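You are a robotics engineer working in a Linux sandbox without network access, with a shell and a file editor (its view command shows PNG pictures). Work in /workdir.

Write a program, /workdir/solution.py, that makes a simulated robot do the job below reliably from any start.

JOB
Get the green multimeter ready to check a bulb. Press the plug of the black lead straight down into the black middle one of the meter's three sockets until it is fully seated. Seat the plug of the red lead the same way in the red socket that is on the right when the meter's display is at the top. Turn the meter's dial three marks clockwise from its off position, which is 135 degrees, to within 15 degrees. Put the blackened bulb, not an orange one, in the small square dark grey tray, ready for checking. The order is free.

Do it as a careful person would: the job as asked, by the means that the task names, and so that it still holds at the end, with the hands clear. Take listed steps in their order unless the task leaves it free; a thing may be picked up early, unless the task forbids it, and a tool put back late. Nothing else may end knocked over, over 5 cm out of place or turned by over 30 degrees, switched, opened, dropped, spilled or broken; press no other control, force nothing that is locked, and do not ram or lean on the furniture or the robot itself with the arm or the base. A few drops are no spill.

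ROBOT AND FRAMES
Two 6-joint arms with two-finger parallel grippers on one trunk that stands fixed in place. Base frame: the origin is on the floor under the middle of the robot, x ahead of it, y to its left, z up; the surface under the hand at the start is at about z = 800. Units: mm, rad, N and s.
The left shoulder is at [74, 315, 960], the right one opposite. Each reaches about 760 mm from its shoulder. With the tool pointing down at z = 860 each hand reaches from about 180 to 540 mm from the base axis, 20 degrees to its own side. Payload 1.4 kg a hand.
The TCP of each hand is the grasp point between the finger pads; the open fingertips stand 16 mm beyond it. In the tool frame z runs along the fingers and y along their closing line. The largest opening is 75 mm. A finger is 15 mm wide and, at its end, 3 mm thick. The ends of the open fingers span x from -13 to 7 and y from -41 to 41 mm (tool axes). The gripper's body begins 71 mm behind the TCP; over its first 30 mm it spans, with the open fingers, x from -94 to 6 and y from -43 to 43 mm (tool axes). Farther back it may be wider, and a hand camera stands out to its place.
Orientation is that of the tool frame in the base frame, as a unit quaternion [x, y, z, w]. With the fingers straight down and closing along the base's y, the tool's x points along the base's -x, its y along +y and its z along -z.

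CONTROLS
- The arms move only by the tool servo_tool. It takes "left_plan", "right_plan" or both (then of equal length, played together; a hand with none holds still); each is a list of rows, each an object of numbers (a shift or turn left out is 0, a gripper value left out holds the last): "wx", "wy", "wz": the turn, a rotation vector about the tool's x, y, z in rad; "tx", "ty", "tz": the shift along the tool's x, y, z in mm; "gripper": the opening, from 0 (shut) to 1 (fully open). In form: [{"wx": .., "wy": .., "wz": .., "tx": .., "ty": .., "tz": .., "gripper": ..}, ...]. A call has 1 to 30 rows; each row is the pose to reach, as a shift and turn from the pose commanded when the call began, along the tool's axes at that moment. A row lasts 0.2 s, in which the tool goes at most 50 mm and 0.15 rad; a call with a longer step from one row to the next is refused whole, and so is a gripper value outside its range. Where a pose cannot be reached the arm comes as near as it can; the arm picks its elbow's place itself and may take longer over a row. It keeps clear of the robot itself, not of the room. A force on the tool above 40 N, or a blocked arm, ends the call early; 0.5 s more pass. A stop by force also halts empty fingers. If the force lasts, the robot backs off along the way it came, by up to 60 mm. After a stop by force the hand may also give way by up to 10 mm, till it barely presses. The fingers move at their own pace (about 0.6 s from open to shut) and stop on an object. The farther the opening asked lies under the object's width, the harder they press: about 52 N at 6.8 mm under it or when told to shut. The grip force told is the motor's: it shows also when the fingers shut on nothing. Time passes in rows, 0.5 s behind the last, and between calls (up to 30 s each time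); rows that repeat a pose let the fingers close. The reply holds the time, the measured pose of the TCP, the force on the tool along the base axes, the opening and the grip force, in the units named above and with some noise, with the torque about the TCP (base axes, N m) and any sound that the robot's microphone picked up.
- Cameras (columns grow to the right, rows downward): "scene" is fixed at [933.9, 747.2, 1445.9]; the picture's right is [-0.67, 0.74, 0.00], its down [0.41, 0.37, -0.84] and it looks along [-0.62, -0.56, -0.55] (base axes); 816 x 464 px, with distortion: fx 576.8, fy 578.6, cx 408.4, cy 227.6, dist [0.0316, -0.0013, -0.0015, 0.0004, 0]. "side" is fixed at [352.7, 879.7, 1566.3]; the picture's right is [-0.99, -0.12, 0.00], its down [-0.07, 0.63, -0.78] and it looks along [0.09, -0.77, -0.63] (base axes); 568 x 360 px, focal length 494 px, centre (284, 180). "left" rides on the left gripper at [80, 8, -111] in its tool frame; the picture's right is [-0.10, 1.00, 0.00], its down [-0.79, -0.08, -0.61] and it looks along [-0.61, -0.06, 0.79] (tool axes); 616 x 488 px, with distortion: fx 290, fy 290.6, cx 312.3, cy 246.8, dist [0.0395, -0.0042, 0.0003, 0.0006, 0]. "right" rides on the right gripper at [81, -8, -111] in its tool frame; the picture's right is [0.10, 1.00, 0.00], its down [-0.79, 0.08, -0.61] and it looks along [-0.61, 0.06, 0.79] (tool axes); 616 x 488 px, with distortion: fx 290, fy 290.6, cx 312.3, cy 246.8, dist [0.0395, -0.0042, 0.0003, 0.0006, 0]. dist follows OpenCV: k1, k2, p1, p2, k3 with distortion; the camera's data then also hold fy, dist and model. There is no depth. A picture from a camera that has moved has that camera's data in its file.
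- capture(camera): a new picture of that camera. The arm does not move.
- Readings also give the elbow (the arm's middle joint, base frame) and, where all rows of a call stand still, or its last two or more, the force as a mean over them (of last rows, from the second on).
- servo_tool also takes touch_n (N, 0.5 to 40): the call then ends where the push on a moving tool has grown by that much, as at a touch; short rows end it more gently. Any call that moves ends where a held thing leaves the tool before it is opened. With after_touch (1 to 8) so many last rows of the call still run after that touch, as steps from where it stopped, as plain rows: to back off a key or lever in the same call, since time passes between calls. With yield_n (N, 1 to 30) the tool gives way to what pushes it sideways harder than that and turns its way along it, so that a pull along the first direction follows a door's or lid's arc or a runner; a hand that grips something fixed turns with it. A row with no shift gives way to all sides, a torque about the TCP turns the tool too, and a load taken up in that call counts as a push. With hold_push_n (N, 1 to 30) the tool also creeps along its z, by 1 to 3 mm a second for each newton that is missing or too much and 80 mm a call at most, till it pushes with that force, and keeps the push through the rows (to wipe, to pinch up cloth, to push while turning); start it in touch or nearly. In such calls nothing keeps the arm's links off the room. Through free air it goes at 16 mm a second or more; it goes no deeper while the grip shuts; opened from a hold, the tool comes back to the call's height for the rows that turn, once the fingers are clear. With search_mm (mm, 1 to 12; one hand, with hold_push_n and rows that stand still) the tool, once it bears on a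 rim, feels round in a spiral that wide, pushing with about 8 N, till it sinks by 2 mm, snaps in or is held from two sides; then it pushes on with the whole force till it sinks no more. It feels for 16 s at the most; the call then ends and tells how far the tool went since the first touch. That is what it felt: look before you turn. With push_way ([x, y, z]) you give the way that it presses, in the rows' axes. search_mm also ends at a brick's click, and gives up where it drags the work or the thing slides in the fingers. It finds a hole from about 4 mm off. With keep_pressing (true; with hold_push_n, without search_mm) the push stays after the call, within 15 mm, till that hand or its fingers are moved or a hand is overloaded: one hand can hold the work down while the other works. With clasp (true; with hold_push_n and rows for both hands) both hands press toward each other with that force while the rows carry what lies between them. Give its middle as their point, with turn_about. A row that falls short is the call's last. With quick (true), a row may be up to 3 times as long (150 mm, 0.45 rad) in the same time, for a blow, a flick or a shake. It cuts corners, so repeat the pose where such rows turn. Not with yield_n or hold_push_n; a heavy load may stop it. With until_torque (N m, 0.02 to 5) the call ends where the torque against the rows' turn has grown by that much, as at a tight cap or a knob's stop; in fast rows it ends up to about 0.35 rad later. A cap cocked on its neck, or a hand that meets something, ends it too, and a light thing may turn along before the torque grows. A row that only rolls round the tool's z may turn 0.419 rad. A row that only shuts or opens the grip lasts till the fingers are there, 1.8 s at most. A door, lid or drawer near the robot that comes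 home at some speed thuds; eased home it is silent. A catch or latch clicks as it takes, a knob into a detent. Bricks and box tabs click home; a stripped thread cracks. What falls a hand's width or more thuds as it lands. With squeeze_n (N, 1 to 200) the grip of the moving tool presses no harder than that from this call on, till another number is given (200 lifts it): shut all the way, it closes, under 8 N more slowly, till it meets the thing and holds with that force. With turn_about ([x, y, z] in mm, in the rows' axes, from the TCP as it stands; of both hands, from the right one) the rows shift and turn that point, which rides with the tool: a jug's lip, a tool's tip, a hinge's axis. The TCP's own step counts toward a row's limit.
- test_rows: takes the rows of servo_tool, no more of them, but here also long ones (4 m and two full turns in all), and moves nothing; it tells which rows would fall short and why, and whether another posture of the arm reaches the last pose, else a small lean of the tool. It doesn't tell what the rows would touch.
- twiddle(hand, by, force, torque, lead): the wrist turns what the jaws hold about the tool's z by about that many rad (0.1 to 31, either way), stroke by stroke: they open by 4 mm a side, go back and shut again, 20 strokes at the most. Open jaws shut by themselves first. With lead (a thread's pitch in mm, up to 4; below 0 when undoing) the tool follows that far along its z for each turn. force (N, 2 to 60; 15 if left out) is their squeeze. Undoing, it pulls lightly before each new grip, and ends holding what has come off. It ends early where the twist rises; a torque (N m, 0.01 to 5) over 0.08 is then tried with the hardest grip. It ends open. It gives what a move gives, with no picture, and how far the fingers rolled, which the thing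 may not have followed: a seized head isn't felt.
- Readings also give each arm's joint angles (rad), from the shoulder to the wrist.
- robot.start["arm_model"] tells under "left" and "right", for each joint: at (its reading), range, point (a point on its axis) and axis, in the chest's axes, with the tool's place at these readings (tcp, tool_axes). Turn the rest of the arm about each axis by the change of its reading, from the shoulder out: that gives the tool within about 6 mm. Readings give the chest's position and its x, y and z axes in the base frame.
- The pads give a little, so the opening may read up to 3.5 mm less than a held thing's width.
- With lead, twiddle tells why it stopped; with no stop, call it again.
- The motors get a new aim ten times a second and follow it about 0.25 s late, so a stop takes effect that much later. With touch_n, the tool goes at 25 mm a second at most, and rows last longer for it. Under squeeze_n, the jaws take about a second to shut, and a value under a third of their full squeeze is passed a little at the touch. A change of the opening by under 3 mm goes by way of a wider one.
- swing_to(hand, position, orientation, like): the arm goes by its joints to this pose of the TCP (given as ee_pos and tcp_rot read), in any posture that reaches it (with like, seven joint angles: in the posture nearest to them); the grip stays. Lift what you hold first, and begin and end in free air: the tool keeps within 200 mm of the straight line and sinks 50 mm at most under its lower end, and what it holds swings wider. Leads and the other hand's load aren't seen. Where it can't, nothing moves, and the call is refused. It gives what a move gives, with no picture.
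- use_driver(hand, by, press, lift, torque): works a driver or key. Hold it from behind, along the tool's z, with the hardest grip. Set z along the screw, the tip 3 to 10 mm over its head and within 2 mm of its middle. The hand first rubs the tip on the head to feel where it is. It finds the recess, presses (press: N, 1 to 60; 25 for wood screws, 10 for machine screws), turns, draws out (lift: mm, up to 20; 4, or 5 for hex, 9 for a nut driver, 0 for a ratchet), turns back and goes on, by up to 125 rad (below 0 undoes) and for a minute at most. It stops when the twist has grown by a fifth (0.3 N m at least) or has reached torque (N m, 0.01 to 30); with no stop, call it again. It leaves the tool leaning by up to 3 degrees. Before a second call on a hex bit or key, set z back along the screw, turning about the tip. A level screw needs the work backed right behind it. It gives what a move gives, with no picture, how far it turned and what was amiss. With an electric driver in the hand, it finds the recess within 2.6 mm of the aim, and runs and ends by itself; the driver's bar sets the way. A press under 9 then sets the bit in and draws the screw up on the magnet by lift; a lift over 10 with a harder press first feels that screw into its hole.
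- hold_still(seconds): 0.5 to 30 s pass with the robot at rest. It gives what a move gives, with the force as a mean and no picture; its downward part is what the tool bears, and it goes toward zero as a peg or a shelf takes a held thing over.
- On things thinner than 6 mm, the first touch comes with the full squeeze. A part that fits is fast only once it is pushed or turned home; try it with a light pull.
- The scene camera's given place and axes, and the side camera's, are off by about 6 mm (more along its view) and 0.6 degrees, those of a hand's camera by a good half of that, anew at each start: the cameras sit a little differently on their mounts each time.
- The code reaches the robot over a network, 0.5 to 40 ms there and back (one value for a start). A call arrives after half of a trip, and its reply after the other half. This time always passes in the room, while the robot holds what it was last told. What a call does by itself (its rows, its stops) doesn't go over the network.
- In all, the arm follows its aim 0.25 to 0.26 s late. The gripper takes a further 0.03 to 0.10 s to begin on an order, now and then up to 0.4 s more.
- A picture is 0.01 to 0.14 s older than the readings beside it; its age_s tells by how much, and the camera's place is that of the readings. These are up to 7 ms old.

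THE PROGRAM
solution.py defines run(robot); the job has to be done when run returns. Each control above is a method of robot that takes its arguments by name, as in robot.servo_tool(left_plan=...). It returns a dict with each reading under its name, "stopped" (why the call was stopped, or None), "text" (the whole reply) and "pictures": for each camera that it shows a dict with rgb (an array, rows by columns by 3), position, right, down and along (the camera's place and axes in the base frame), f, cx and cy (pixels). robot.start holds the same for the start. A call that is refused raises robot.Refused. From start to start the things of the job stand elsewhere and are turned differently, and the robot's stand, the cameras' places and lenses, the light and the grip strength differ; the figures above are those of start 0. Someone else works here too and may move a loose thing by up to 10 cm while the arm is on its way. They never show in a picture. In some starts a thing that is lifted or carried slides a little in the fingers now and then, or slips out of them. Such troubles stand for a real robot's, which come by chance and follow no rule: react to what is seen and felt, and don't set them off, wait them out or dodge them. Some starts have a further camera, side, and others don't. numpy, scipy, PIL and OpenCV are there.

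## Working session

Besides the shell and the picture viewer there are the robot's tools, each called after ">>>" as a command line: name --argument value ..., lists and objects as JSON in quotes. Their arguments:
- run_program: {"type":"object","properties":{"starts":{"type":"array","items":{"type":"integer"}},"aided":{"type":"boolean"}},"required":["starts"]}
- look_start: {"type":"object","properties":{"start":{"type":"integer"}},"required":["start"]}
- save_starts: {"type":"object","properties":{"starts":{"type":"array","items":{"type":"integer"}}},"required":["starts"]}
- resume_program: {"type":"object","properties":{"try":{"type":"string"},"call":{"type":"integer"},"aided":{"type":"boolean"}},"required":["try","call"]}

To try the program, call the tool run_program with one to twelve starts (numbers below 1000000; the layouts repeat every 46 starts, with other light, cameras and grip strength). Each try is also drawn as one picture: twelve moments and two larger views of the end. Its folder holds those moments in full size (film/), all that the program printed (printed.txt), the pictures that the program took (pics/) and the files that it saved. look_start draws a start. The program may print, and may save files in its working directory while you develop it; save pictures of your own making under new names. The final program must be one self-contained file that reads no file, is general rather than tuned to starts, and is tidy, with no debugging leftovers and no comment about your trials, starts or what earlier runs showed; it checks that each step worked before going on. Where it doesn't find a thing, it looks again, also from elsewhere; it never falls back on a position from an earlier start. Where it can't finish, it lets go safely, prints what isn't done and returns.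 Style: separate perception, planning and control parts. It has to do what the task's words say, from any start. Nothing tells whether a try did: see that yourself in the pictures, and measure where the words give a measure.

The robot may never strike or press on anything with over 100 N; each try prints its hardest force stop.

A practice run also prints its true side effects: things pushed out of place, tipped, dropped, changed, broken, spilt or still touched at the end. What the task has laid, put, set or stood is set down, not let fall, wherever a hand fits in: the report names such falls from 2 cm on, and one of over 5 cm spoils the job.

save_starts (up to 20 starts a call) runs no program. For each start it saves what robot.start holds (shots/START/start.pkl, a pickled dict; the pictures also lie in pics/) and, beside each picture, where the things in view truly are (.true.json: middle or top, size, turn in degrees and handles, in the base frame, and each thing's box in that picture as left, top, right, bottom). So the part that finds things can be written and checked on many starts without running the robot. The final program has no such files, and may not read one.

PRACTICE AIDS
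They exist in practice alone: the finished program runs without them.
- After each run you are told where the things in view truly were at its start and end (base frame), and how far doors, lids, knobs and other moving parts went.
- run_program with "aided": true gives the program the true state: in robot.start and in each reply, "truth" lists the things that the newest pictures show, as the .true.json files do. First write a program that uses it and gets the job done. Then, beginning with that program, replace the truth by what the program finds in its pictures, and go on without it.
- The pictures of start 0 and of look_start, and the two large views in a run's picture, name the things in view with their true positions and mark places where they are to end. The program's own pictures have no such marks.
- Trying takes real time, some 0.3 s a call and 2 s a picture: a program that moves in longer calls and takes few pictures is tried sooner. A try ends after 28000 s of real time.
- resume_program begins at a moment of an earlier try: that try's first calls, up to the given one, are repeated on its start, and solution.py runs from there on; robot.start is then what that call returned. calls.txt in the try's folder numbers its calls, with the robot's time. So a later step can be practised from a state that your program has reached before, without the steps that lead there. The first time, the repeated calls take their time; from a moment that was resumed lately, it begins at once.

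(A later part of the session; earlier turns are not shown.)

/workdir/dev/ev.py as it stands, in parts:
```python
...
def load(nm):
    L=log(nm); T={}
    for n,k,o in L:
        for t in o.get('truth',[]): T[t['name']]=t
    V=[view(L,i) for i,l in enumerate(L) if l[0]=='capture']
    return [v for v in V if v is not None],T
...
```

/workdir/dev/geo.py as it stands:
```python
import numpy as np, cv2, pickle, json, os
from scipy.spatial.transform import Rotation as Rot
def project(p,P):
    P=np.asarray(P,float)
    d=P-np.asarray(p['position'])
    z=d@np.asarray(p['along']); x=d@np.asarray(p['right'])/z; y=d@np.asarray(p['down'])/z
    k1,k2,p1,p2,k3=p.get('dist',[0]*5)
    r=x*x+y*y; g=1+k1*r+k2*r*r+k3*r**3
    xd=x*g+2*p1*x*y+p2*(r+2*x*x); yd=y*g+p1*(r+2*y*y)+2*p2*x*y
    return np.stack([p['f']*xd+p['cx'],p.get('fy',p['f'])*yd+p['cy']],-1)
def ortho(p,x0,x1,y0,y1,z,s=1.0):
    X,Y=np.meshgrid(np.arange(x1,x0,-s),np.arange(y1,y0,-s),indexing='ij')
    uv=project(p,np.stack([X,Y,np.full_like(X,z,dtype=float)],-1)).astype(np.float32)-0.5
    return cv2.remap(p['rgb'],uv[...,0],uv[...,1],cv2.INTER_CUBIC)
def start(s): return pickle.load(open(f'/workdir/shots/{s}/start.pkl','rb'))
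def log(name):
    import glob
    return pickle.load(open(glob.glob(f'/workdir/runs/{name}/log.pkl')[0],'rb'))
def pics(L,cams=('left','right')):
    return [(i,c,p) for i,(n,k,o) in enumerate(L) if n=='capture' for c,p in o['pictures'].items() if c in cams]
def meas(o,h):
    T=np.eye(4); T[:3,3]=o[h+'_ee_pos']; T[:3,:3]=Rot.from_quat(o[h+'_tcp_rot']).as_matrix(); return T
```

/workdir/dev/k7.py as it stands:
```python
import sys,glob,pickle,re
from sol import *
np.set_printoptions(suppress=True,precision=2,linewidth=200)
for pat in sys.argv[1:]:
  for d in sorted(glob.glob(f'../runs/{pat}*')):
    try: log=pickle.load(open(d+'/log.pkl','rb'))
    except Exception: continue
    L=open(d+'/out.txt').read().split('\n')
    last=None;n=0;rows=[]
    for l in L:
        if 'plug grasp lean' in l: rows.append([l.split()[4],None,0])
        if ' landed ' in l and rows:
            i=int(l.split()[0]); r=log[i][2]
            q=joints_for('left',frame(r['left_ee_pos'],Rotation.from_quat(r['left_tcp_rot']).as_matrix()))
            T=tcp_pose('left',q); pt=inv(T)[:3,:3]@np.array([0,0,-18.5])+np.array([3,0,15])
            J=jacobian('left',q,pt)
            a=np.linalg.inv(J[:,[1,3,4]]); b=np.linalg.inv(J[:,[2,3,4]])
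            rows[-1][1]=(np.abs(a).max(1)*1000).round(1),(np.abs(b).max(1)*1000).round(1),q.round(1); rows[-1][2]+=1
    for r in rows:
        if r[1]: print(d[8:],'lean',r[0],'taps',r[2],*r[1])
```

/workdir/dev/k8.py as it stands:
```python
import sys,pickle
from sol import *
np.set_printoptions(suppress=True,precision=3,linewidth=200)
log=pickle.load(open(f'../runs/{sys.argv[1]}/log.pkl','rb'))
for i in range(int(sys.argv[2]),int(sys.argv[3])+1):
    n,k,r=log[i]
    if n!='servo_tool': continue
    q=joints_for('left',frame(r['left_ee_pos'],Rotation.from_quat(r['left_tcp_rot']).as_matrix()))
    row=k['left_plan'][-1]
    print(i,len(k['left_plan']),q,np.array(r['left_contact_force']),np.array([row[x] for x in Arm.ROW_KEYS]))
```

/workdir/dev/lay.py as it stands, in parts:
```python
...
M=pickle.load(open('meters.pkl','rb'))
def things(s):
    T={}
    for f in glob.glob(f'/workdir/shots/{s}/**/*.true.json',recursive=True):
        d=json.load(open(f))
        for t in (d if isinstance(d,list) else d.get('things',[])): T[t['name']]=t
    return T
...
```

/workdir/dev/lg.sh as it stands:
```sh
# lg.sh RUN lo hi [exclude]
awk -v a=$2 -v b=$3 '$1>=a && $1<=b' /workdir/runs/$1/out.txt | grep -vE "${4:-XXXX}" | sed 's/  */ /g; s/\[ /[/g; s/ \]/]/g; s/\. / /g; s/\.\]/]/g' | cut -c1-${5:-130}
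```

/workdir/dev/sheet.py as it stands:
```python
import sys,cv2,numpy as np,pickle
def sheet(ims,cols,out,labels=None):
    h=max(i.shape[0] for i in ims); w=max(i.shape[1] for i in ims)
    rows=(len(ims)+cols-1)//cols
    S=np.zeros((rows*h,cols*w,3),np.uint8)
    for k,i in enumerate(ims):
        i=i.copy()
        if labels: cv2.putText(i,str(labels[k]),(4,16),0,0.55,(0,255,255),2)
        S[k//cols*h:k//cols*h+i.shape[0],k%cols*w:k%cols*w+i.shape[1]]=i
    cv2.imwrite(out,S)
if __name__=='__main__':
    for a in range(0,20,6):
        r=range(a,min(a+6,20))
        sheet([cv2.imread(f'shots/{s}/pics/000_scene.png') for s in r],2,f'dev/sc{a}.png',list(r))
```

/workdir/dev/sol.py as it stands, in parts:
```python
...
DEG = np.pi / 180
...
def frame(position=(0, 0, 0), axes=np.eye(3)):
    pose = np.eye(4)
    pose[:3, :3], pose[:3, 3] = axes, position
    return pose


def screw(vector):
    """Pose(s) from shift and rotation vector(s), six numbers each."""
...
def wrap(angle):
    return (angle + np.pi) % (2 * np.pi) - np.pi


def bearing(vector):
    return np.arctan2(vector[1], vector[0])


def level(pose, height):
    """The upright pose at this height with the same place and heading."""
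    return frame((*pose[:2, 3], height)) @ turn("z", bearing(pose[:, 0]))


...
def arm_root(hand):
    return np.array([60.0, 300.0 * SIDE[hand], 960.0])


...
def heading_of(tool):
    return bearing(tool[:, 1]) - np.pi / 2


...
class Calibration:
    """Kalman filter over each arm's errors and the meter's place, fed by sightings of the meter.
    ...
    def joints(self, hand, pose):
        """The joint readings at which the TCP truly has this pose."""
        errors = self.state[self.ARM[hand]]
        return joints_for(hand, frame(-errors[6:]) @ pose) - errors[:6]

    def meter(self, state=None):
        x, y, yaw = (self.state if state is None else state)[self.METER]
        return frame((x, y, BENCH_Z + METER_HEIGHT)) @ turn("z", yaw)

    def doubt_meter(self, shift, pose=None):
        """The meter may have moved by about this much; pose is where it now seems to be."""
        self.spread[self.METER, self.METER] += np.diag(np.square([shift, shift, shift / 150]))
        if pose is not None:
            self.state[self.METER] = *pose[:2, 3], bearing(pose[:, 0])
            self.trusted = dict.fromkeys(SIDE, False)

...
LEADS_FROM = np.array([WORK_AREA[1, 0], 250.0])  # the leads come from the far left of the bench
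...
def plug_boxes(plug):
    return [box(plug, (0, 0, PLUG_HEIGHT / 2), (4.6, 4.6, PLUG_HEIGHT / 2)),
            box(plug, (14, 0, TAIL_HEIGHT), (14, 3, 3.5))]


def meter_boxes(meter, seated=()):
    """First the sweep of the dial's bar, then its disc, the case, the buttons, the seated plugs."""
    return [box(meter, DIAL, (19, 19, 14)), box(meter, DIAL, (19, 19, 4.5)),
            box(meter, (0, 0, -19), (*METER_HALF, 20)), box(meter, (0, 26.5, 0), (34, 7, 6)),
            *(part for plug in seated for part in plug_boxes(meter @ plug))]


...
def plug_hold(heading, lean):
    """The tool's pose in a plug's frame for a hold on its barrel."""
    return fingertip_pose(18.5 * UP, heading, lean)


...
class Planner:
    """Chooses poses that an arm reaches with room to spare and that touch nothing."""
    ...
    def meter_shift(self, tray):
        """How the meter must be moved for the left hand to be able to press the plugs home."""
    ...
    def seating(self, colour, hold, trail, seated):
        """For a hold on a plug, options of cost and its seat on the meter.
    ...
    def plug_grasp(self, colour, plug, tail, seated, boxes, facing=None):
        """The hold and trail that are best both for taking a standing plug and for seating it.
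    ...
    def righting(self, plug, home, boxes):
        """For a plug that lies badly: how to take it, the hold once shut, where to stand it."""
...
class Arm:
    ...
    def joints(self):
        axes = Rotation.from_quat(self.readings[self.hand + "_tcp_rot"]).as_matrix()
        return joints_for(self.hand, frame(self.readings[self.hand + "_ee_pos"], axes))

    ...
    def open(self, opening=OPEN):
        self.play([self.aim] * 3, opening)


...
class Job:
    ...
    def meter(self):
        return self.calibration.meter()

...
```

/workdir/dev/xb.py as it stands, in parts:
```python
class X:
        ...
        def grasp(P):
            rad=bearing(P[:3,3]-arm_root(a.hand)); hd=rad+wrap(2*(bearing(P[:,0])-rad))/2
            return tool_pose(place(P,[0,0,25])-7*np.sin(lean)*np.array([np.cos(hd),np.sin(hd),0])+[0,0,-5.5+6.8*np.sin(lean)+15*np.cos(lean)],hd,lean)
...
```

```bash
cd /workdir/dev; cat src/d_calibration.py; sed -n '/^class Held/,$p' src/c_things.py
```

```text
# --- Where the hands really are ----------------------------------------------------------

class Calibration:
    """Kalman filter over each arm's errors and the meter's place, fed by sightings of the meter.

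    An arm's errors are six joint offsets and a shift; they wander a little as it moves."""

    ARM = {"left": slice(0, 9), "right": slice(9, 18)}
    METER = slice(18, 21)
    ARM_DOUBT = np.array([0.015, 0.015, 0.02, 0.04, 0.04, 0.06, 1.0, 1.0, 1.0])
    ARM_WANDER = np.array([0.001, 0.0015, 0.002, 0.005, 0.005, 0.005, 0.4, 0.4, 0.4])

    def __init__(self):
        self.state = np.zeros(21)
        self.spread = np.diag(np.r_[self.ARM_DOUBT, self.ARM_DOUBT, 0, 0, 0]**2)
        self.trusted = dict.fromkeys(SIDE, False)

    def tool(self, hand, joints, state=None):
        """The true pose of the TCP at these joint readings."""
        errors = (self.state if state is None else state)[self.ARM[hand]]
        return frame(errors[6:]) @ tcp_pose(hand, joints + errors[:6])

    def joints(self, hand, pose):
        """The joint readings at which the TCP truly has this pose."""
        errors = self.state[self.ARM[hand]]
        return joints_for(hand, frame(-errors[6:]) @ pose) - errors[:6]

    def meter(self, state=None):
        x, y, yaw = (self.state if state is None else state)[self.METER]
        return frame((x, y, BENCH_Z + METER_HEIGHT)) @ turn("z", yaw)

    def doubt_meter(self, shift, pose=None):
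        """The meter may have moved by about this much; pose is where it now seems to be."""
        self.spread[self.METER, self.METER] += np.diag(np.square([shift, shift, shift / 150]))
        if pose is not None:
            self.state[self.METER] = *pose[:2, 3], bearing(pose[:, 0])
            self.trusted = dict.fromkeys(SIDE, False)

    def move_meter(self, shift):
        """The robot has slid the meter by about this much, along the meter's own axes."""
        if norm(shift) > 1:
            self.doubt_meter(15, self.meter() @ frame(shift))

    def observe(self, hand, joints, meter_in_tool, noise):
        def miss(state):
            return unscrew(inv(self.meter(state)) @ self.tool(hand, joints, state) @ meter_in_tool)

        self.spread[self.ARM[hand], self.ARM[hand]] += np.diag(self.ARM_WANDER**2)
        noise = noise + np.diag(np.square([0.1] * 3 + [0.001] * 3))
        state = self.state
        for _ in range(3):
            slopes = np.array([miss(state + step) - miss(state)
                               for step in np.eye(21) * 1e-5]).T / 1e-5
            surprise = slopes @ (state - self.state) - miss(state)
            if surprise @ inv(slopes @ self.spread @ slopes.T + noise) @ surprise > 60:
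                self.doubt_meter(15)
            gain = self.spread @ slopes.T @ inv(slopes @ self.spread @ slopes.T + noise)
            state = self.state + gain @ surprise
        self.state = state
        self.spread = self.spread - gain @ slopes @ self.spread
        self.spread = (self.spread + self.spread.T) / 2
        self.trusted[hand] = True


class Eyes:
    """Takes pictures, blanks the robot out of them and keeps the calibration up to date."""

    def __init__(self, robot, arms, calibration):
        self.robot, self.arms, self.calibration = robot, arms, calibration
        self.fixed = [name for name in ("scene", "side") if name in robot.start["pictures"]]
        self.mounts = {hand: camera_mount(hand) for hand in SIDE}
        self.seated = {}  # the poses on the meter of the plugs that are in their sockets

    def picture(self, camera):
        return self.robot.capture(camera=camera)["pictures"][camera]

    def blank_robot(self, view, camera):
        for hand, arm in self.arms.items():
            for part in hand_parts(hand, arm.opening):
                view.hide(place(arm.pose, part), 1 if hand == camera else 6)
            chain = [pose[:3, 3] for pose in arm_chain(hand, arm.joints)[:4]]
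            for link in zip(chain, chain[1:]) if hand != camera else ():
                view.hide(np.vstack([box_corners(end - 42, end + 42) for end in link]))
        return view

    def overviews(self):
        for camera in self.fixed:
            yield self.blank_robot(View(self.picture(camera)), camera)

    def learn_mount(self, hand):
        """Find how the camera sits on its open hand; gives whether the fingers showed well."""
        self.mounts[hand], share = fit_mount(hand, self.picture(hand))
        return share > 0.75

    def look(self, hand, learn=True):
        """A view from a hand, and the meter's pose relative to that hand if it shows."""
        arm, calibration = self.arms[hand], self.calibration
        view = self.blank_robot(View(self.picture(hand), arm.pose @ self.mounts[hand]), hand)
        for plug in self.seated.values():
            view.hide(place(calibration.meter() @ plug, box_corners((-5, -5, 14), (5, 5, 32))))
        leeway = (5, 0.03) if calibration.trusted[hand] else (14, 0.08)
        fit = fit_meter(view, calibration.meter(), *leeway)
        if fit is None:
            return view, None
        meter_in_tool = inv(arm.pose) @ fit.pose
        if learn:
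            calibration.observe(hand, arm.joints, meter_in_tool, fit.spread)
            view.pose = arm.pose @ self.mounts[hand]
        return view, meter_in_tool
class Held:
    """A thing between the fingers: where it was taken, its pose in the tool frame, its width."""

    def __init__(self, name, home, arm):
        self.name, self.home, self.pose, self.width = name, home, inv(arm.pose) @ home, arm.opening

    @property
    def point(self):
        return self.pose[:3, 3]


def squared(plug):
    """A plug's pose in the tool frame once barrel and tail lie midway between the pads."""
    along, across = unit(plug[:3, 2] * [1, 0, 1]), [0, np.sign(plug[1, 1]), 0]
    return frame(place(plug, PLUG_HEAD) * [1, 0, 1],
                 np.c_[np.cross(across, along), across, along]) @ frame(-PLUG_HEAD)


class HeldPlug(Held):
    def __init__(self, colour, home, arm, trail):
        super().__init__(colour + " plug", home, arm)
        self.colour, self.trail, self.pose = colour, trail, squared(self.pose)

    def sighting(self, view, tool):
        return follow_plug(view, self.colour, tool @ self.pose,
                           doubt((1.2, 0.15, 1.8), (0.008, 0.05, 0.15)))

    def has_slid(self, view, tool):
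        """Whether a view shows it clearly elsewhere in the fingers; that pose is then taken up."""
        fit, merit = self.sighting(view, tool)
        ends = [[0, 0, PIN_LENGTH], [0, 0, PLUG_HEIGHT]]
        before, after = (view.pixels(place(pose, ends)) for pose in (tool @ self.pose, fit.pose))
        slid = merit > 0.6 and norm(after - before, axis=1).max() > 3
        if slid:
            self.pose = squared(inv(tool) @ fit.pose)
        return slid


BULB_BALLS = np.array([[0, 0, 0, GLOBE_RADIUS], [10, 0, 0, 9], [20, 0, 0, 7.5], [27, 0, 0, 7.5]])
BULB_LYING = np.array([[9 * DEG, 0, 0]])


def spot_bulb(meter, views):
    """Merits and poses of what may be the blackened bulb: a smoky globe with a bright cap."""
    view, cloud = views[0], np.vstack([ring(8) + [0, 0, z] for z in (-0.5, 0, 0.5)])
    for pose, score in match_resting(view, "drab", BULB_BALLS, BULB_BALLS, BULB_LYING, meter):
        globe, cap = (np.percentile(sample(view.balanced, view.pixels(place(pose, points))), 75, 0)
                      for points in (7 * cloud, 4.5 * cloud + [24, 0, 0]))
        orange = sample(view.colour["orange"], view.pixels(place(pose, BULB_MIDDLE + 22 * ring(24))))
        faults = ramp(globe[0], 100, 130), ramp(cap[2] - globe[2], 45, 10), ramp(orange.sum(), 0, 2)
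        yield score - 0.3 * sum(faults), pose


def bulb_in(view, tray):
    """Whether a smoky globe shows against the bluish floor of the tray."""
    grid = np.moveaxis(np.mgrid[-44:45, -44:45, 0:1][..., 0], 0, -1)
    r, _, b = cv2.split(sample(view.balanced, view.pixels(place(tray, grid))))
    warmth = (r - b) / (r + b + 1)
    smoky = (warmth > np.median(warmth) + 0.07) & (r < 95)
    return cv2.blur(smoky.astype(np.float32), (15, 15), borderType=cv2.BORDER_CONSTANT).max() > 0.7
```

```bash
cd /workdir/dev; sed -i "s/    if n!='servo_tool': continue/    if n!='servo_tool' or 'left_plan' not in k: continue/" k8.py; python k8.py 027_start1023 97 136 | cut -c1-80; cat show.py; python show.py 027_start1023 87,95,107,115,127,135 3
```

```text
97 23 [-0.514  0.921  0.594  1.516  0.767  1.364] [-4.2  2.9 -2. ] [   8.743 -21
98 12 [-0.526  1.16   0.398  1.461  0.766  1.358] [ 2.3 -0.9  1.6] [38.782 36.59
100 14 [-0.531  1.171  0.46   1.398  0.788  1.35 ] [-3.4  1.3 -0.7] [ 6.231  3.0
101 12 [-0.532  1.209  0.375  1.445  0.786  1.352] [ 4.6 -1.6  0.7] [-0.225 -0.1
102 13 [-0.533  1.146  0.52   1.36   0.792  1.351] [ 6.1 -2.6  1.2] [ 1.383 -1.2
104 12 [-0.532  1.186  0.476  1.371  0.796  1.35 ] [-2.9  1.2 -1.3] [ 3.892  2.8
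105 12 [-0.531  1.183  0.452  1.389  0.79   1.347] [-0.7  1.5 -0.2] [-1.332  0.1
106 12 [-0.531  1.202  0.436  1.396  0.795  1.358] [-6.9  3.  -1.5] [ 1.952 -0.1
108 9 [-0.533  1.236  0.385  1.418  0.796  1.355] [ 7.1 -4.   0.7] [-1.554  2.17
109 9 [-0.531  1.225  0.391  1.433  0.797  1.356] [ 7.9 -2.6  2.1] [ 2.204 -6.07
110 9 [-0.532  1.167  0.473  1.382  0.795  1.353] [-11.9   6.7  -0.9] [-0.913  0
111 9 [-0.532  1.19   0.455  1.35   0.793  1.357] [-5.3  3.  -1. ] [-1.923 10.70
112 9 [-0.532  1.206  0.428  1.371  0.793  1.354] [ 7.4 -5.3  0.7] [ 0.537 -2.36
113 6 [-0.529  1.238  0.383  1.399  0.807  1.352] [-0.2  0.6  5.8] [21.254 -4.57
114 18 [-0.529  1.246  0.36   1.395  0.81   1.355] [-3.1  1.6  5.6] [ 7.691 -0.4
116 6 [-0.528  1.267  0.24   1.445  0.821  1.354] [-2.4  1.9  5.3] [-27.642   8.
117 30 [-0.526  1.209  0.433  1.36   0.818  1.36 ] [-4.8  1.8 -1.2] [-4.657 -0.7
118 30 [-0.527  1.171  0.442  1.356  0.82   1.361] [-11.5   6.4  -0.4] [-4.821  
119 30 [-0.527  1.163  0.461  1.345  0.819  1.36 ] [0.5 0.5 0.4] [-3.864 -0.788 
120 30 [-0.527  1.212  0.369  1.402  0.82   1.358] [ 4.3 -2.1 -0.3] [-3.482  0.9
121 30 [-0.527  1.169  0.443  1.356  0.819  1.356] [-5.   3.  -2.9] [-2.496  0.7
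122 30 [-0.527  1.17   0.429  1.362  0.821  1.36 ] [-5.1  2.5 -1.5] [-1.368  0.4
123 19 [-0.527  1.169  0.424  1.36   0.819  1.357] [-2.3  1.5 -1.3] [-0.245  0.0
124 16 [-0.532  1.192  0.438  1.392  0.793  1.35 ] [ 7.6 -3.6 -0.3] [ 18.059 -10
125 12 [-0.531  1.197  0.433  1.396  0.792  1.349] [ 2.  -1.2 -0.6] [ 0.101  0.1
126 12 [-0.532  1.218  0.387  1.417  0.791  1.347] [-2.3  1.2  0.1] [-1.259  0.2
128 9 [-0.532  1.189  0.433  1.396  0.777  1.348] [ 2.6 -1.4  1.1] [ 2.275 -0.68
129 9 [-0.533  1.188  0.442  1.365  0.777  1.349] [ 9.  -3.8 -0.8] [-1.458  5.58
130 9 [-0.532  1.178  0.472  1.344  0.77   1.348] [ 2.9 -1.2 -0.5] [ 0.741  1.42
131 9 [-0.532  1.171  0.489  1.315  0.774  1.348] [-5.9  2.9 -2.3] [-1.35   3.98
132 9 [-0.533  1.171  0.469  1.32   0.774  1.346] [-3.9  1.7 -0.4] [-0.277  2.33
133 6 [-0.533  1.16   0.485  1.306  0.773  1.345] [-2.8  2.2  0.5] [ 2.224 -0.51
134 21 [-0.535  1.171  0.531  1.292  0.73   1.349] [ 7.2 -3.3  1.6] [21.183 -8.6
136 17 [-0.511  1.259  0.397  1.355  0.793  1.372] [-3.8  1.7 13.7] [ 68.022 -27
import sys
from geo import *
from sheet import sheet
def show(name,idx,out='a.png',cols=3,crop=None,z=1):
    L=log(name); ims=[];lab=[]
    for i in idx:
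        for c,p in L[i][2]['pictures'].items():
            im=np.asarray(p['rgb'])[...,::-1]
            if crop: im=im[crop[1]:crop[3],crop[0]:crop[2]]
            if z!=1: im=cv2.resize(im,None,fx=z,fy=z,interpolation=cv2.INTER_CUBIC)
            ims.append(im); lab.append(f'{i} {c}')
    sheet(ims,cols,out,lab)
if __name__=='__main__':
    show(sys.argv[1],[int(a) for a in sys.argv[2].split(',')],cols=int(sys.argv[3]) if len(sys.argv)>3 else 3,crop=eval(sys.argv[4]) if len(sys.argv)>4 else None,z=float(sys.argv[5]) if len(sys.argv)>5 else 1)
```

View /workdir/dev/a.png

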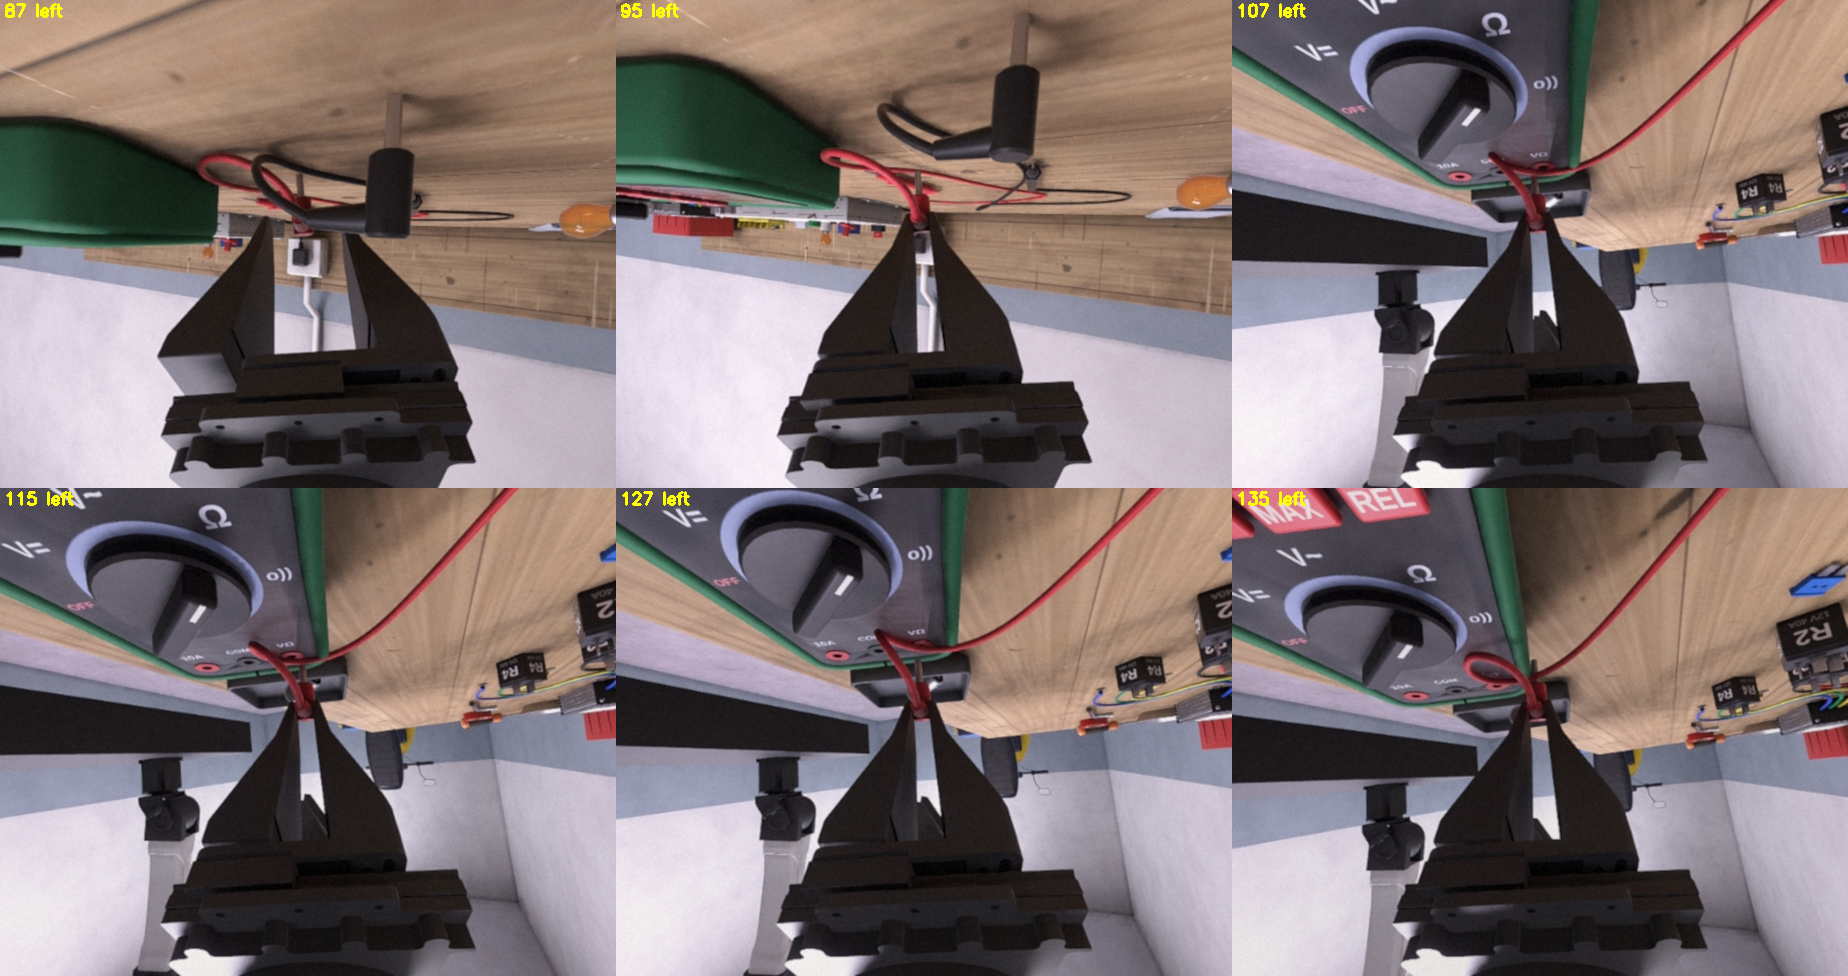

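```bash
cd /workdir/dev; python k7.py 013 014 015 016 017 018 019 020 021 022 023 024 025 026 027 > k7.txt; python - <<'EOF'
import re,numpy as np
R=[]
for l in open('/workdir/dev/k7.txt'):
    p=l.split(); q=[float(x) for x in re.findall(r'\[([^\]]*)\]',l)[2].split()]
    R.append((int(p[2]),int(p[4]),*q,int(p[0].split('start')[1])%46))
R=np.array(R)
for name,col,edges in (('elbow',4,[0,0.55,0.65,0.75,0.85,1.05,1.5,3]),('lean',0,[0,15,23,31,39,43,47,60])):
    for a,b in zip(edges,edges[1:]):
        m=(R[:,col]>a)&(R[:,col]<=b)
        if name=='lean': m&=R[:,4]>0.65
        if m.any(): print(name,a,b,m.sum(),'mean taps',R[m,1].mean().round(1),'max',sorted(R[m,1].astype(int))[-4:], 'layouts',sorted(set(R[m,-1].astype(int).tolist())) if m.sum()<25 else '')
EOF
```

```text
elbow 0 0.55 6 mean taps 4.2 max [np.int64(2), np.int64(2), np.int64(5), np.int64(14)] layouts [6, 11, 13, 14]
elbow 0.55 0.65 3 mean taps 3.7 max [np.int64(2), np.int64(2), np.int64(7)] layouts [11, 14, 32]
elbow 0.65 0.75 18 mean taps 5.3 max [np.int64(4), np.int64(6), np.int64(14), np.int64(54)] layouts [0, 1, 6, 10, 11, 14, 18, 22, 28, 32]
elbow 0.75 0.85 25 mean taps 3.1 max [np.int64(6), np.int64(7), np.int64(10), np.int64(14)] layouts 
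elbow 0.85 1.05 32 mean taps 2.9 max [np.int64(7), np.int64(10), np.int64(14), np.int64(14)] layouts 
elbow 1.05 1.5 51 mean taps 2.5 max [np.int64(7), np.int64(12), np.int64(14), np.int64(14)] layouts 
elbow 1.5 3 35 mean taps 2.1 max [np.int64(4), np.int64(5), np.int64(5), np.int64(14)] layouts 
lean 0 15 10 mean taps 1.7 max [np.int64(2), np.int64(2), np.int64(3), np.int64(4)] layouts [1, 5, 8, 15, 18]
lean 15 23 13 mean taps 1.5 max [np.int64(2), np.int64(2), np.int64(2), np.int64(2)] layouts [0, 1, 5, 15, 20, 23, 33, 35]
lean 23 31 60 mean taps 2.7 max [np.int64(6), np.int64(6), np.int64(14), np.int64(54)] layouts 
lean 31 39 40 mean taps 3.0 max [np.int64(10), np.int64(12), np.int64(14), np.int64(14)] layouts 
lean 39 43 12 mean taps 3.7 max [np.int64(3), np.int64(7), np.int64(10), np.int64(14)] layouts [0, 8, 10, 11, 12, 14]
lean 43 47 15 mean taps 2.8 max [np.int64(5), np.int64(5), np.int64(6), np.int64(7)] layouts [6, 10, 11, 14, 18, 32]
lean 47 60 11 mean taps 5.4 max [np.int64(5), np.int64(14), np.int64(14), np.int64(14)] layouts [3, 11, 13, 14, 18]
```

```bash
cd /workdir/dev; sh lg.sh 027_start1034 74 112 "meter fit" 110; sh lg.sh 027_start1034 174 190 "meter fit" 130;  sh lg.sh 027_start1034 244 272 "meter fit|settled" 130; grep -l . ../runs/*_start*/out.txt | while read f; do s=${f##*start}; s=${s%%/*}; [ $((s%46)) = 22 ] && echo $f $(grep -E "grasp lean.*trail|righting|SETBACK|TRUE black lead plug" $f | cut -c1-60| head -8 | tr '\n' ';'); done
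```

```text
75 spot_plug red 1 0.92 [564 156 801 2 -9 -166] 0.92 [739 -33 800 48 -19 116]
76 TRUE indicator bulb [707.0, 382.0, 811.0] -50.0 81
79 spot_plug red 2 0.96 [564 155 801 9 -7 -166] 0.94 [564 155 801 10 -7 -166]
79 spot_plug black 2 0.93 [736 222 801 -0 6 -130] 0.93 [736 222 801 -1 6 -130]
79 plug grasp lean 25 skew 50 trail 0 tail -166
82 follow red 0.86 62 0.89 [-2.2 -0.4 2.1 1.7 -0.9 0.2]
83 settled [0.7 -1.4 1.5]
84 follow red 0.87 62 0.89 [-0.3 0.4 -1 0.5 0 -0.4]
85 settled [-0.1 -0.6 0.9]
86 follow red 0.76 57 0.89 [1.4 -0.3 -0.8 1 -0.8 0]
87 TRUE red lead plug [546.0, 145.0, 818.0] -36.0 14
87 grip left 8.9 54.0
89 follow red 0.57 29 0.81 [2.7 0.1 2.5 0.2 -3.6 -8]
90 TRUE red lead plug [478.0, 162.0, 948.0] -36.0 15
91 TRUE red lead plug [541.0, 99.0, 947.0] 87.0 8
92 TRUE red lead plug [566.0, 87.0, 890.0] 87.0 8
93 follow red 0.65 20 0.8 [1.6 0.1 2 0.1 1.2 0.3]
93 expected True False
95 TRUE red lead plug [566.0, 88.0, 873.0] 87.0 9
97 follow red 0.67 19 0.83 [0.9 0.1 -0.8 0.1 1 1.7]
98 TRUE red lead plug [566.0, 86.0, 860.0] 88.0 10
99 settled [-1.2 0.5 1.2]
100 follow red 0.61 18 0.72 [1.1 0.2 -0.5 0.2 -1 -0.8]
103 settled [-0.6 -0.4 0.6]
104 follow red 0.65 20 0.8 [1.3 0.2 -0.6 0.2 -0.9 0]
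110 landed [0 0] [1 0.5 3.2]
112 pressed [2.2 -0.2 3.3]
175 TRUE red lead plug [559.0, 87.0, 841.0] 92.0 1
177 STEP the black plug is not seated
180 spot_plug black 1 0.89 [737 232 801 -1 13 -133] 0.83 [735 217 799 -24 -24 -125]
184 spot_plug black 2 0.91 [734 224 801 -2 4 -132] 0.91 [735 224 801 -1 4 -130]
184 SETBACK there is no way to grip the black plug
184 SETBACK no way to stand a plug up
188 SETBACK there is no room to lay a lead down
190 STEP the black plug is not seated
244 spot_plug black 2 0.93 [737 227 801 -4 4 -139] 0.92 [735 223 802 -2 4 -131]
244 SETBACK there is no way to grip the black plug
244 righting [737 227 801 -4 4 -139] [763 154 800 0 0 176] [-0.2 1.2 0.9 0.2 -0.3 -0.2] [-0.2 1.3 0.7 0.2 -0.1 -0.1]
246 follow black 0.91 62 0.86 [1.4 -0.7 0.6 1.4 1.8 8.7]
248 follow black 0.87 58 0.84 [1.4 3.2 -1.2 0.4 0 0.7]
252 follow black 0.77 48 0.81 [0.1 -1.6 -0.1 1.2 -0.1 -0.1]
256 TRUE black lead plug [719.0, 229.0, 813.0] -41.0 27
257 grip left 6.3 32.0
259 TRUE black lead plug [720.0, 231.0, 889.0] -63.0 34
260 TRUE black lead plug [745.0, 166.0, 904.0] -85.0 33
261 TRUE black lead plug [750.0, 161.0, 815.0] -86.0 33
264 TRUE black lead plug [754.0, 163.0, 814.0] -77.0 20
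264 SETBACK there is no way to grip the black plug
270 SETBACK there is no room to lay a lead down
272 STEP the black plug is not seated
../runs/014_start22/out.txt 1 TRUE black lead plug [722.0, 219.0, 816.0] -38.0 4;79 plug grasp lean 25 skew 50 trail 0 tail -166;
../runs/017_start22/out.txt 1 TRUE black lead plug [722.0, 219.0, 816.0] -38.0 4;81 plug grasp lean 25 skew 50 trail 0 tail -167 cost 8.6;788 SETBACK the red plug did not go into its socket;794 TRUE black lead plug [713.0, 231.0, 812.0] -37.0 31;795 TRUE black lead plug [714.0, 230.0, 811.0] -35.0 40;805 plug grasp lean 25 skew 30 trail 0 tail -149 cost 4.49;815 TRUE black lead plug [713.0, 234.0, 813.0] -45.0 27;859 righting [ 729. 238. 801. 8. 29. -135.] [ 611. 2;
../runs/018_start68/out.txt 1 TRUE black lead plug [722.0, 220.0, 816.0] -38.0 3;81 plug grasp lean 25 skew 50 trail 0 tail -167 cost 8.35;99 plug grasp lean 25 skew 20 trail 0 tail -139 cost 3.33;157 righting [ 735. 221. 802. -1. 3. -132.] [ 577. 2;168 TRUE black lead plug [716.0, 222.0, 816.0] -65.0 1;169 TRUE black lead plug [714.0, 222.0, 853.0] -65.0 2;170 TRUE black lead plug [565.0, 235.0, 851.0] -36.0 3;171 TRUE black lead plug [562.0, 235.0, 824.0] -36.0 3;
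../runs/027_start1034/out.txt 1 TRUE black lead plug [722.0, 219.0, 816.0] -38.0 4;79 plug grasp lean 25 skew 50 trail 0 tail -166;184 SETBACK there is no way to grip the black plug;184 SETBACK no way to stand a plug up;188 SETBACK there is no room to lay a lead down;196 SETBACK there is no way to grip the black plug;196 SETBACK no way to stand a plug up;200 SETBACK there is no room to lay a lead down;
```

```bash
cd /workdir/dev; cat lay.py | head -30; echo ----; cat feas.py | head -40; echo ---; cat geo.py | head -40; ls ../shots | tr '\n' ' '; grep -n "def tail_heading" -A32 src/c_things.py
```

```text
from sol import *
import json,glob,pickle
M=pickle.load(open('meters.pkl','rb'))
def things(s):
    T={}
    for f in glob.glob(f'/workdir/shots/{s}/**/*.true.json',recursive=True):
        d=json.load(open(f))
        for t in (d if isinstance(d,list) else d.get('things',[])): T[t['name']]=t
    return T
if __name__=='__main__':
  for s in M:
    m=M[s][0]; T=things(s); m=level(m,838)
    so=place(m,[SOCKETS['black'],SOCKETS['red']])-arm_root('left')
    print(s,m[:2,3].round(),round(bearing(m[:,0])/DEG),'reach',norm(so[:,:2],axis=1).round(),'rel',round(wrap(bearing(m[:,0])-bearing(so[0]))/DEG),*[(n[:3] if 'red' in n[:4] else n.split()[-2][:3] if 0 else ('red' if 'red' in n else 'blk'),t['centre'][:2],t['yaw']) for n,t in T.items() if 'plug' in n])
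----
from lay import *
import sys,time
np.set_printoptions(suppress=True,precision=1)
def best(P,col,seated,trail):
    o=[(c+3*(lean-25*DEG)**2,lean,s) for lean in np.arange(5,53,4)*DEG for c,s in P.seating(col,plug_hold(-trail,lean),trail,seated)]
    return min(o,key=lambda x:x[0],default=(np.inf,0,None))
def f(b): return 'inf' if b[0]==np.inf else f"{b[0]:.1f}/l{b[1]/DEG:.0f}/y{bearing(b[2][:,0])/DEG:.0f}"
for s in map(int,sys.argv[1:]):
    C=Calibration(); C.doubt_meter(1,M[s][0]); P=Planner(C)
    out=[]
    for tr in (-np.pi,0,np.pi):
        r=best(P,'red',[],tr)
        out.append(f"R[{tr/DEG:.0f}] {f(r)} -> "+(' '.join(f(best(P,'black',[r[2]],t)) for t in (-np.pi,0,np.pi)) if r[0]<np.inf else ''))
    r=best(P,'black',[],0)
    out.append(f"B {f(r)} -> "+(' '.join(f(best(P,'red',[r[2]],t)) for t in (-np.pi,0,np.pi)) if r[0]<np.inf else ''))
    print(s,' | '.join(out))
---
import numpy as np, cv2, pickle, json, os
from scipy.spatial.transform import Rotation as Rot
def project(p,P):
    P=np.asarray(P,float)
    d=P-np.asarray(p['position'])
    z=d@np.asarray(p['along']); x=d@np.asarray(p['right'])/z; y=d@np.asarray(p['down'])/z
    k1,k2,p1,p2,k3=p.get('dist',[0]*5)
    r=x*x+y*y; g=1+k1*r+k2*r*r+k3*r**3
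    xd=x*g+2*p1*x*y+p2*(r+2*x*x); yd=y*g+p1*(r+2*y*y)+2*p2*x*y
    return np.stack([p['f']*xd+p['cx'],p.get('fy',p['f'])*yd+p['cy']],-1)
def ortho(p,x0,x1,y0,y1,z,s=1.0):
    X,Y=np.meshgrid(np.arange(x1,x0,-s),np.arange(y1,y0,-s),indexing='ij')
    uv=project(p,np.stack([X,Y,np.full_like(X,z,dtype=float)],-1)).astype(np.float32)-0.5
    return cv2.remap(p['rgb'],uv[...,0],uv[...,1],cv2.INTER_CUBIC)
def start(s): return pickle.load(open(f'/workdir/shots/{s}/start.pkl','rb'))
def log(name):
    import glob
    return pickle.load(open(glob.glob(f'/workdir/runs/{name}/log.pkl')[0],'rb'))
def pics(L,cams=('left','right')):
    return [(i,c,p) for i,(n,k,o) in enumerate(L) if n=='capture' for c,p in o['pictures'].items() if c in cams]
def meas(o,h):
    T=np.eye(4); T[:3,3]=o[h+'_ee_pos']; T[:3,:3]=Rot.from_quat(o[h+'_tcp_rot']).as_matrix(); return T
0 1 10 11 12 13 14 15 16 17 18 19 2 20 21 22 23 24 25 26 27 28 3 30 31 32 33 34 35 4 5 6 7 8 9 320:def tail_heading(views, colour, plug):
321-    """The heading of a plug's tail, counted round the way that its lead bends."""
322-    bends, share = np.linspace(-2.4, 2.4, 49), np.linspace(0, 1, 30)
323-    end, heading = place(plug, (TAIL_LENGTH, 0, TAIL_HEIGHT)), bearing(plug[:, 0])
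324-    flat = 2 * np.cumsum(np.exp(1j * (heading + np.outer(bends, share))), 1)
325-    drop = np.broadcast_to((BENCH_Z + 4 - end[2]) * np.sin(1.4 * share)**2, flat.shape)
326-    pixels = [view.pixels(end + np.dstack([flat.real, flat.imag, drop])) for view in views]
327-    bend = bends[sum(sample(view.blurred(colour, 4), path).sum(1)
328-                     for view, path in zip(views, pixels)).argmax()]
329-    return wrap(heading + bend) - bend
330-
331-
332-def spot_lead(view, colour):
333-    """Merits and poses (x along it) of what may be pieces of a lead that lie on the bare bench."""
334-    line = between((-14, 0, 0), (14, 0, 0), 9)
335-    sides = np.vstack([line + [0, y, 0] for y in (-12, -6, 6, 12)])
336-    marks = [(colour, 1, line), (colour, -2, sides), ("ground", 1, sides)]
337-    turns = screw(np.outer(np.arange(0, 180, 6) * DEG, np.eye(6)[5]))
338-    for pixel in thick_spots(view, colour, LEAD_RADIUS):
339-        poses = frame(view.on_level(pixel, BENCH_Z + 8)) @ turns
340-        scores = mark_score(view, marks, poses, 1)
341-        yield scores.max() - 1, poses[scores.argmax()]
342-
343-
344-class Held:
345-    """A thing between the fingers: where it was taken, its pose in the tool frame, its width."""
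346-
347-    def __init__(self, name, home, arm):
348-        self.name, self.home, self.pose, self.width = name, home, inv(arm.pose) @ home, arm.opening
349-
350-    @property
351-    def point(self):
352-        return self.pose[:3, 3]
```

```bash
cd /workdir/dev; cat > mk.py <<'EOF'
from lay import *
import re
tab={}
for f in sorted(glob.glob('../runs/0[12]*_start*/out.txt')):
    run=int(f.split('/')[2][:3])
    if run<13 or run in(20,23,24,25,26): continue
    s=int(f.split('start')[1].split('/')[0])%46; last={}; got={}
    for l in open(f):
        m=re.match(r'\d+ spot_plug (\w+) 2 \S+ \[([^\]]*)\]',l)
        if m:
            v=np.array(m[2].split(),float); last[m[1]]=screw(v*[1,1,1,DEG,DEG,DEG])
        m=re.search(r'plug grasp.*tail (-?\d+)',l)
        if m:
            c='red' if 'red' not in got else 'black'
            if c not in got and c in last and abs(wrap(float(m[1])*DEG-bearing(last[c][:,0])))<0.1: got[c]=last[c],float(m[1])*DEG
            if c=='red' and 'black' in last: got['b0']=last['black'],bearing(last['black'][:,0])
    tab.setdefault(s,{}).update(got)
out={}
for s in sorted(M):
    T=things(s); t=tab.get(s,{}); t.setdefault('black',t.get('b0'))
    b=T.get('blackened bulb'); off=np.array(b['centre'][:2])-[580,-101] if b else None
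    if t.get('red') is None or t.get('black') is None: print('missing',s); continue
    out[s]=dict(meter=level(M[s][0],838),red=t['red'],black=t['black'],off=off)
pickle.dump(out,open('lays.pkl','wb'))
print({s:None if o['off'] is None else tuple(o['off'].round(-1).astype(int).tolist()) for s,o in out.items()})
EOF
python mk.py
cat > pl.py <<'EOF'
from sol import *
import pickle,sys
from multiprocessing import Pool
L=pickle.load(open('lays.pkl','rb'))
def plan(o):
    C=Calibration(); C.doubt_meter(1,o['meter']); P=Planner(C); sh=P.meter_shift(None); C.doubt_meter(1,frame(sh)@o['meter']); m=C.meter()
    seated=[]; out=[]
    for c in('red','black'):
        plug,tail=o[c]; boxes=meter_boxes(m,seated)+(plug_boxes(o['black'][0]) if c=='red' else [])
        try: hold,trail=P.plug_grasp(c,plug,tail,seated,boxes)
        except Stuck:
            try: take,h,stand=P.righting(plug,plug,boxes)
            except Stuck: out.append(c[0]+' STUCK'); continue
            plug=level(stand,800); tail+=wrap(bearing(plug[:,0])-tail); out.append(f'moved {norm((plug-o[c][0])[:2,3]):.0f}')
            try: hold,trail=P.plug_grasp(c,plug,tail,seated,boxes,heading_of(plug@h))
            except Stuck: out.append(c[0]+' STUCK2'); continue
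        cost,seat=min(P.seating(c,plug_hold(-trail,np.arccos(-hold[2,2])),trail,seated),key=lambda x:x[0]); seated.append(seat)
        tool=m@seat@plug_hold(-trail,np.arccos(-hold[2,2])); q=C.joints('left',tool); so=(m@seat)[:3,3]; ow=bearing(so-arm_root('left')); sw=wrap(heading_of(tool)-ow)
        out.append(f"{c[0]} l{np.arccos(-hold[2,2])/DEG:.0f} k{wrap(heading_of(hold)+trail)/DEG:.0f} t{trail/DEG:.0f} s{sw/DEG:.0f} w{(ow+sw+trail-bearing(LEADS_FROM-so[:2]))/DEG:.0f} e{q[2]:.2f} c{cost:.0f}")
    return ' | '.join(out)
if __name__=='__main__':
    S=[int(a) for a in sys.argv[1:]] or list(L)
    for s,r in zip(S,Pool().map(plan,[L[s] for s in S])): print(s,r)
EOF
nproc; time python pl.py
```

```text
missing 0
missing 4
missing 5
missing 16
{1: None, 2: (-50, 0), 3: (-50, -50), 6: None, 7: None, 8: None, 9: None, 10: (0, 0), 11: (-50, -50), 12: None, 13: (0, 0), 14: None, 15: None, 17: (0, -50), 18: (0, -50), 19: None, 20: None, 21: None, 22: (0, 0), 23: None, 24: None, 25: None, 26: (0, 0), 27: None, 28: None, 30: (0, -50), 31: None, 32: None, 33: None, 34: (50, -50), 35: None}
2
1 r l17 k-20 t0 s30 w-61 e1.18 c1 | b l17 k10 t0 s40 w-48 e1.26 c1
2 r l29 k0 t0 s30 w-30 e1.69 c1 | b l25 k0 t180 s-60 w60 e1.56 c2
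3 r l29 k0 t0 s30 w-32 e1.97 c1 | b l25 k0 t180 s-60 w63 e1.83 c2
6 r l37 k40 t0 s30 w-61 e0.80 c2 | b l37 k0 t0 s-30 w-120 e0.98 c4
7 r l33 k0 t0 s40 w-45 e1.20 c1 | b l37 k0 t180 s-50 w47 e1.33 c1
8 r l37 k0 t-180 s-40 w-298 e1.31 c14 | b l29 k0 t180 s-30 w72 e1.27 c2
9 r l29 k0 t0 s40 w-30 e1.51 c1 | b l29 k0 t0 s40 w-25 e1.60 c1
10 r l41 k0 t0 s20 w-48 e0.90 c1 | b l45 k0 t0 s20 w-54 e1.00 c1
11 r l41 k0 t-180 s-70 w-335 e0.77 c19 | b l29 k0 t0 s-50 w-134 e1.12 c4
12 r l33 k0 t-180 s10 w-245 e1.01 c10 | b l33 k0 t0 s10 w-69 e0.97 c2
13 r l45 k0 t-180 s-60 w-317 e0.73 c17 | b l49 k30 t0 s-40 w-116 e1.44 c4
14 r l45 k0 t-180 s20 w-245 e1.01 c10 | b l45 k10 t0 s20 w-68 e0.91 c2
15 r l21 k-10 t0 s20 w-56 e1.34 c1 | b l33 k0 t0 s30 w-41 e1.68 c1
17 r l37 k50 t0 s30 w-42 e1.07 c1 | b l37 k0 t180 s20 w123 e1.07 c3
18 r l13 k-10 t0 s40 w-27 e1.05 c1 | b l49 k0 t180 s-50 w63 e1.83 c2
19 r l29 k0 t0 s40 w-39 e1.21 c1 | b l29 k0 t180 s20 w117 e1.26 c3
20 r l41 k-10 t0 s10 w-78 e0.89 c2 | b l41 k0 t0 s20 w-65 e0.90 c2
21 r l29 k0 t180 s-40 w90 e1.91 c2 | b l29 k0 t0 s30 w-18 e1.89 c1
22 r l25 k50 t0 s30 w-28 e0.92 c1 | b l33 k0 t180 s20 w136 e1.20 c4
23 r l29 k0 t0 s40 w-38 e1.40 c1 | b l21 k0 t0 s40 w-33 e1.31 c1
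24 r l29 k0 t0 s-40 w-99 e1.72 c3 | b l29 k0 t180 s-50 w73 e1.58 c2
25 r l25 k0 t0 s40 w-37 e1.50 c1 | b l29 k0 t0 s40 w-33 e1.66 c1
26 r l29 k-20 t0 s30 w-39 e0.99 c1 | b l37 k0 t180 s-10 w98 e1.40 c2
27 r l29 k-10 t0 s50 w-41 e1.12 c1 | b l29 k0 t0 s70 w-17 e1.06 c1
28 r l33 k-10 t0 s20 w-72 e0.72 c2 | b l41 k0 t0 s-10 w-103 e1.20 c2
30 r l29 k0 t0 s20 w-62 e1.22 c1 | b l29 k0 t-180 s60 w-199 e0.96 c9
31 r l41 k10 t-180 s70 w-191 e1.02 c7 | b l33 k-10 t180 s-50 w53 e1.35 c1
32 r l45 k0 t0 s20 w-56 e0.96 c1 | b l45 k0 t0 s20 w-60 e0.87 c1
33 r l29 k0 t0 s40 w-48 e1.50 c1 | b l17 k20 t0 s50 w-35 e1.30 c1
34 r l33 k0 t0 s40 w-43 e1.14 c1 | b l33 k0 t180 s-50 w51 e1.19 c1
35 r l21 k0 t-180 s90 w-136 e1.97 c4 | b l33 k0 t180 s-50 w88 e2.19 c2
real	0m10.409s
user	0m18.405s
sys	0m0.085s
```

```bash
cd /workdir/dev; sed -n '/^PLUG_HEIGHT\|^PIN_LENGTH/,/^def tail_heading/p' src/c_things.py; for f in ../runs/0{1[4-9],2*}_*/out.txt; do grep -E "pushed" $f | awk -v f=$f '{ if ($3==30 && $4=="False") print f,$0}'; done | head -20
```

```text
../runs/023_start49/out.txt 186 pushed 30 False 7.18 100.79
../runs/023_start49/out.txt 211 pushed 30 False 8.49 99.84
../runs/023_start49/out.txt 251 pushed 30 False 6.1 99.8
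../runs/025_start60/out.txt 594 pushed 30 False 12.13 0.0
../runs/026_start60/out.txt 773 pushed 30 False 4.83 0.0
../runs/026_start60/out.txt 800 pushed 30 False 8.02 0.0
../runs/026_start60/out.txt 827 pushed 30 False 13.93 0.0
../runs/027_start1023/out.txt 147 pushed 30 False 12.96 139.15
```

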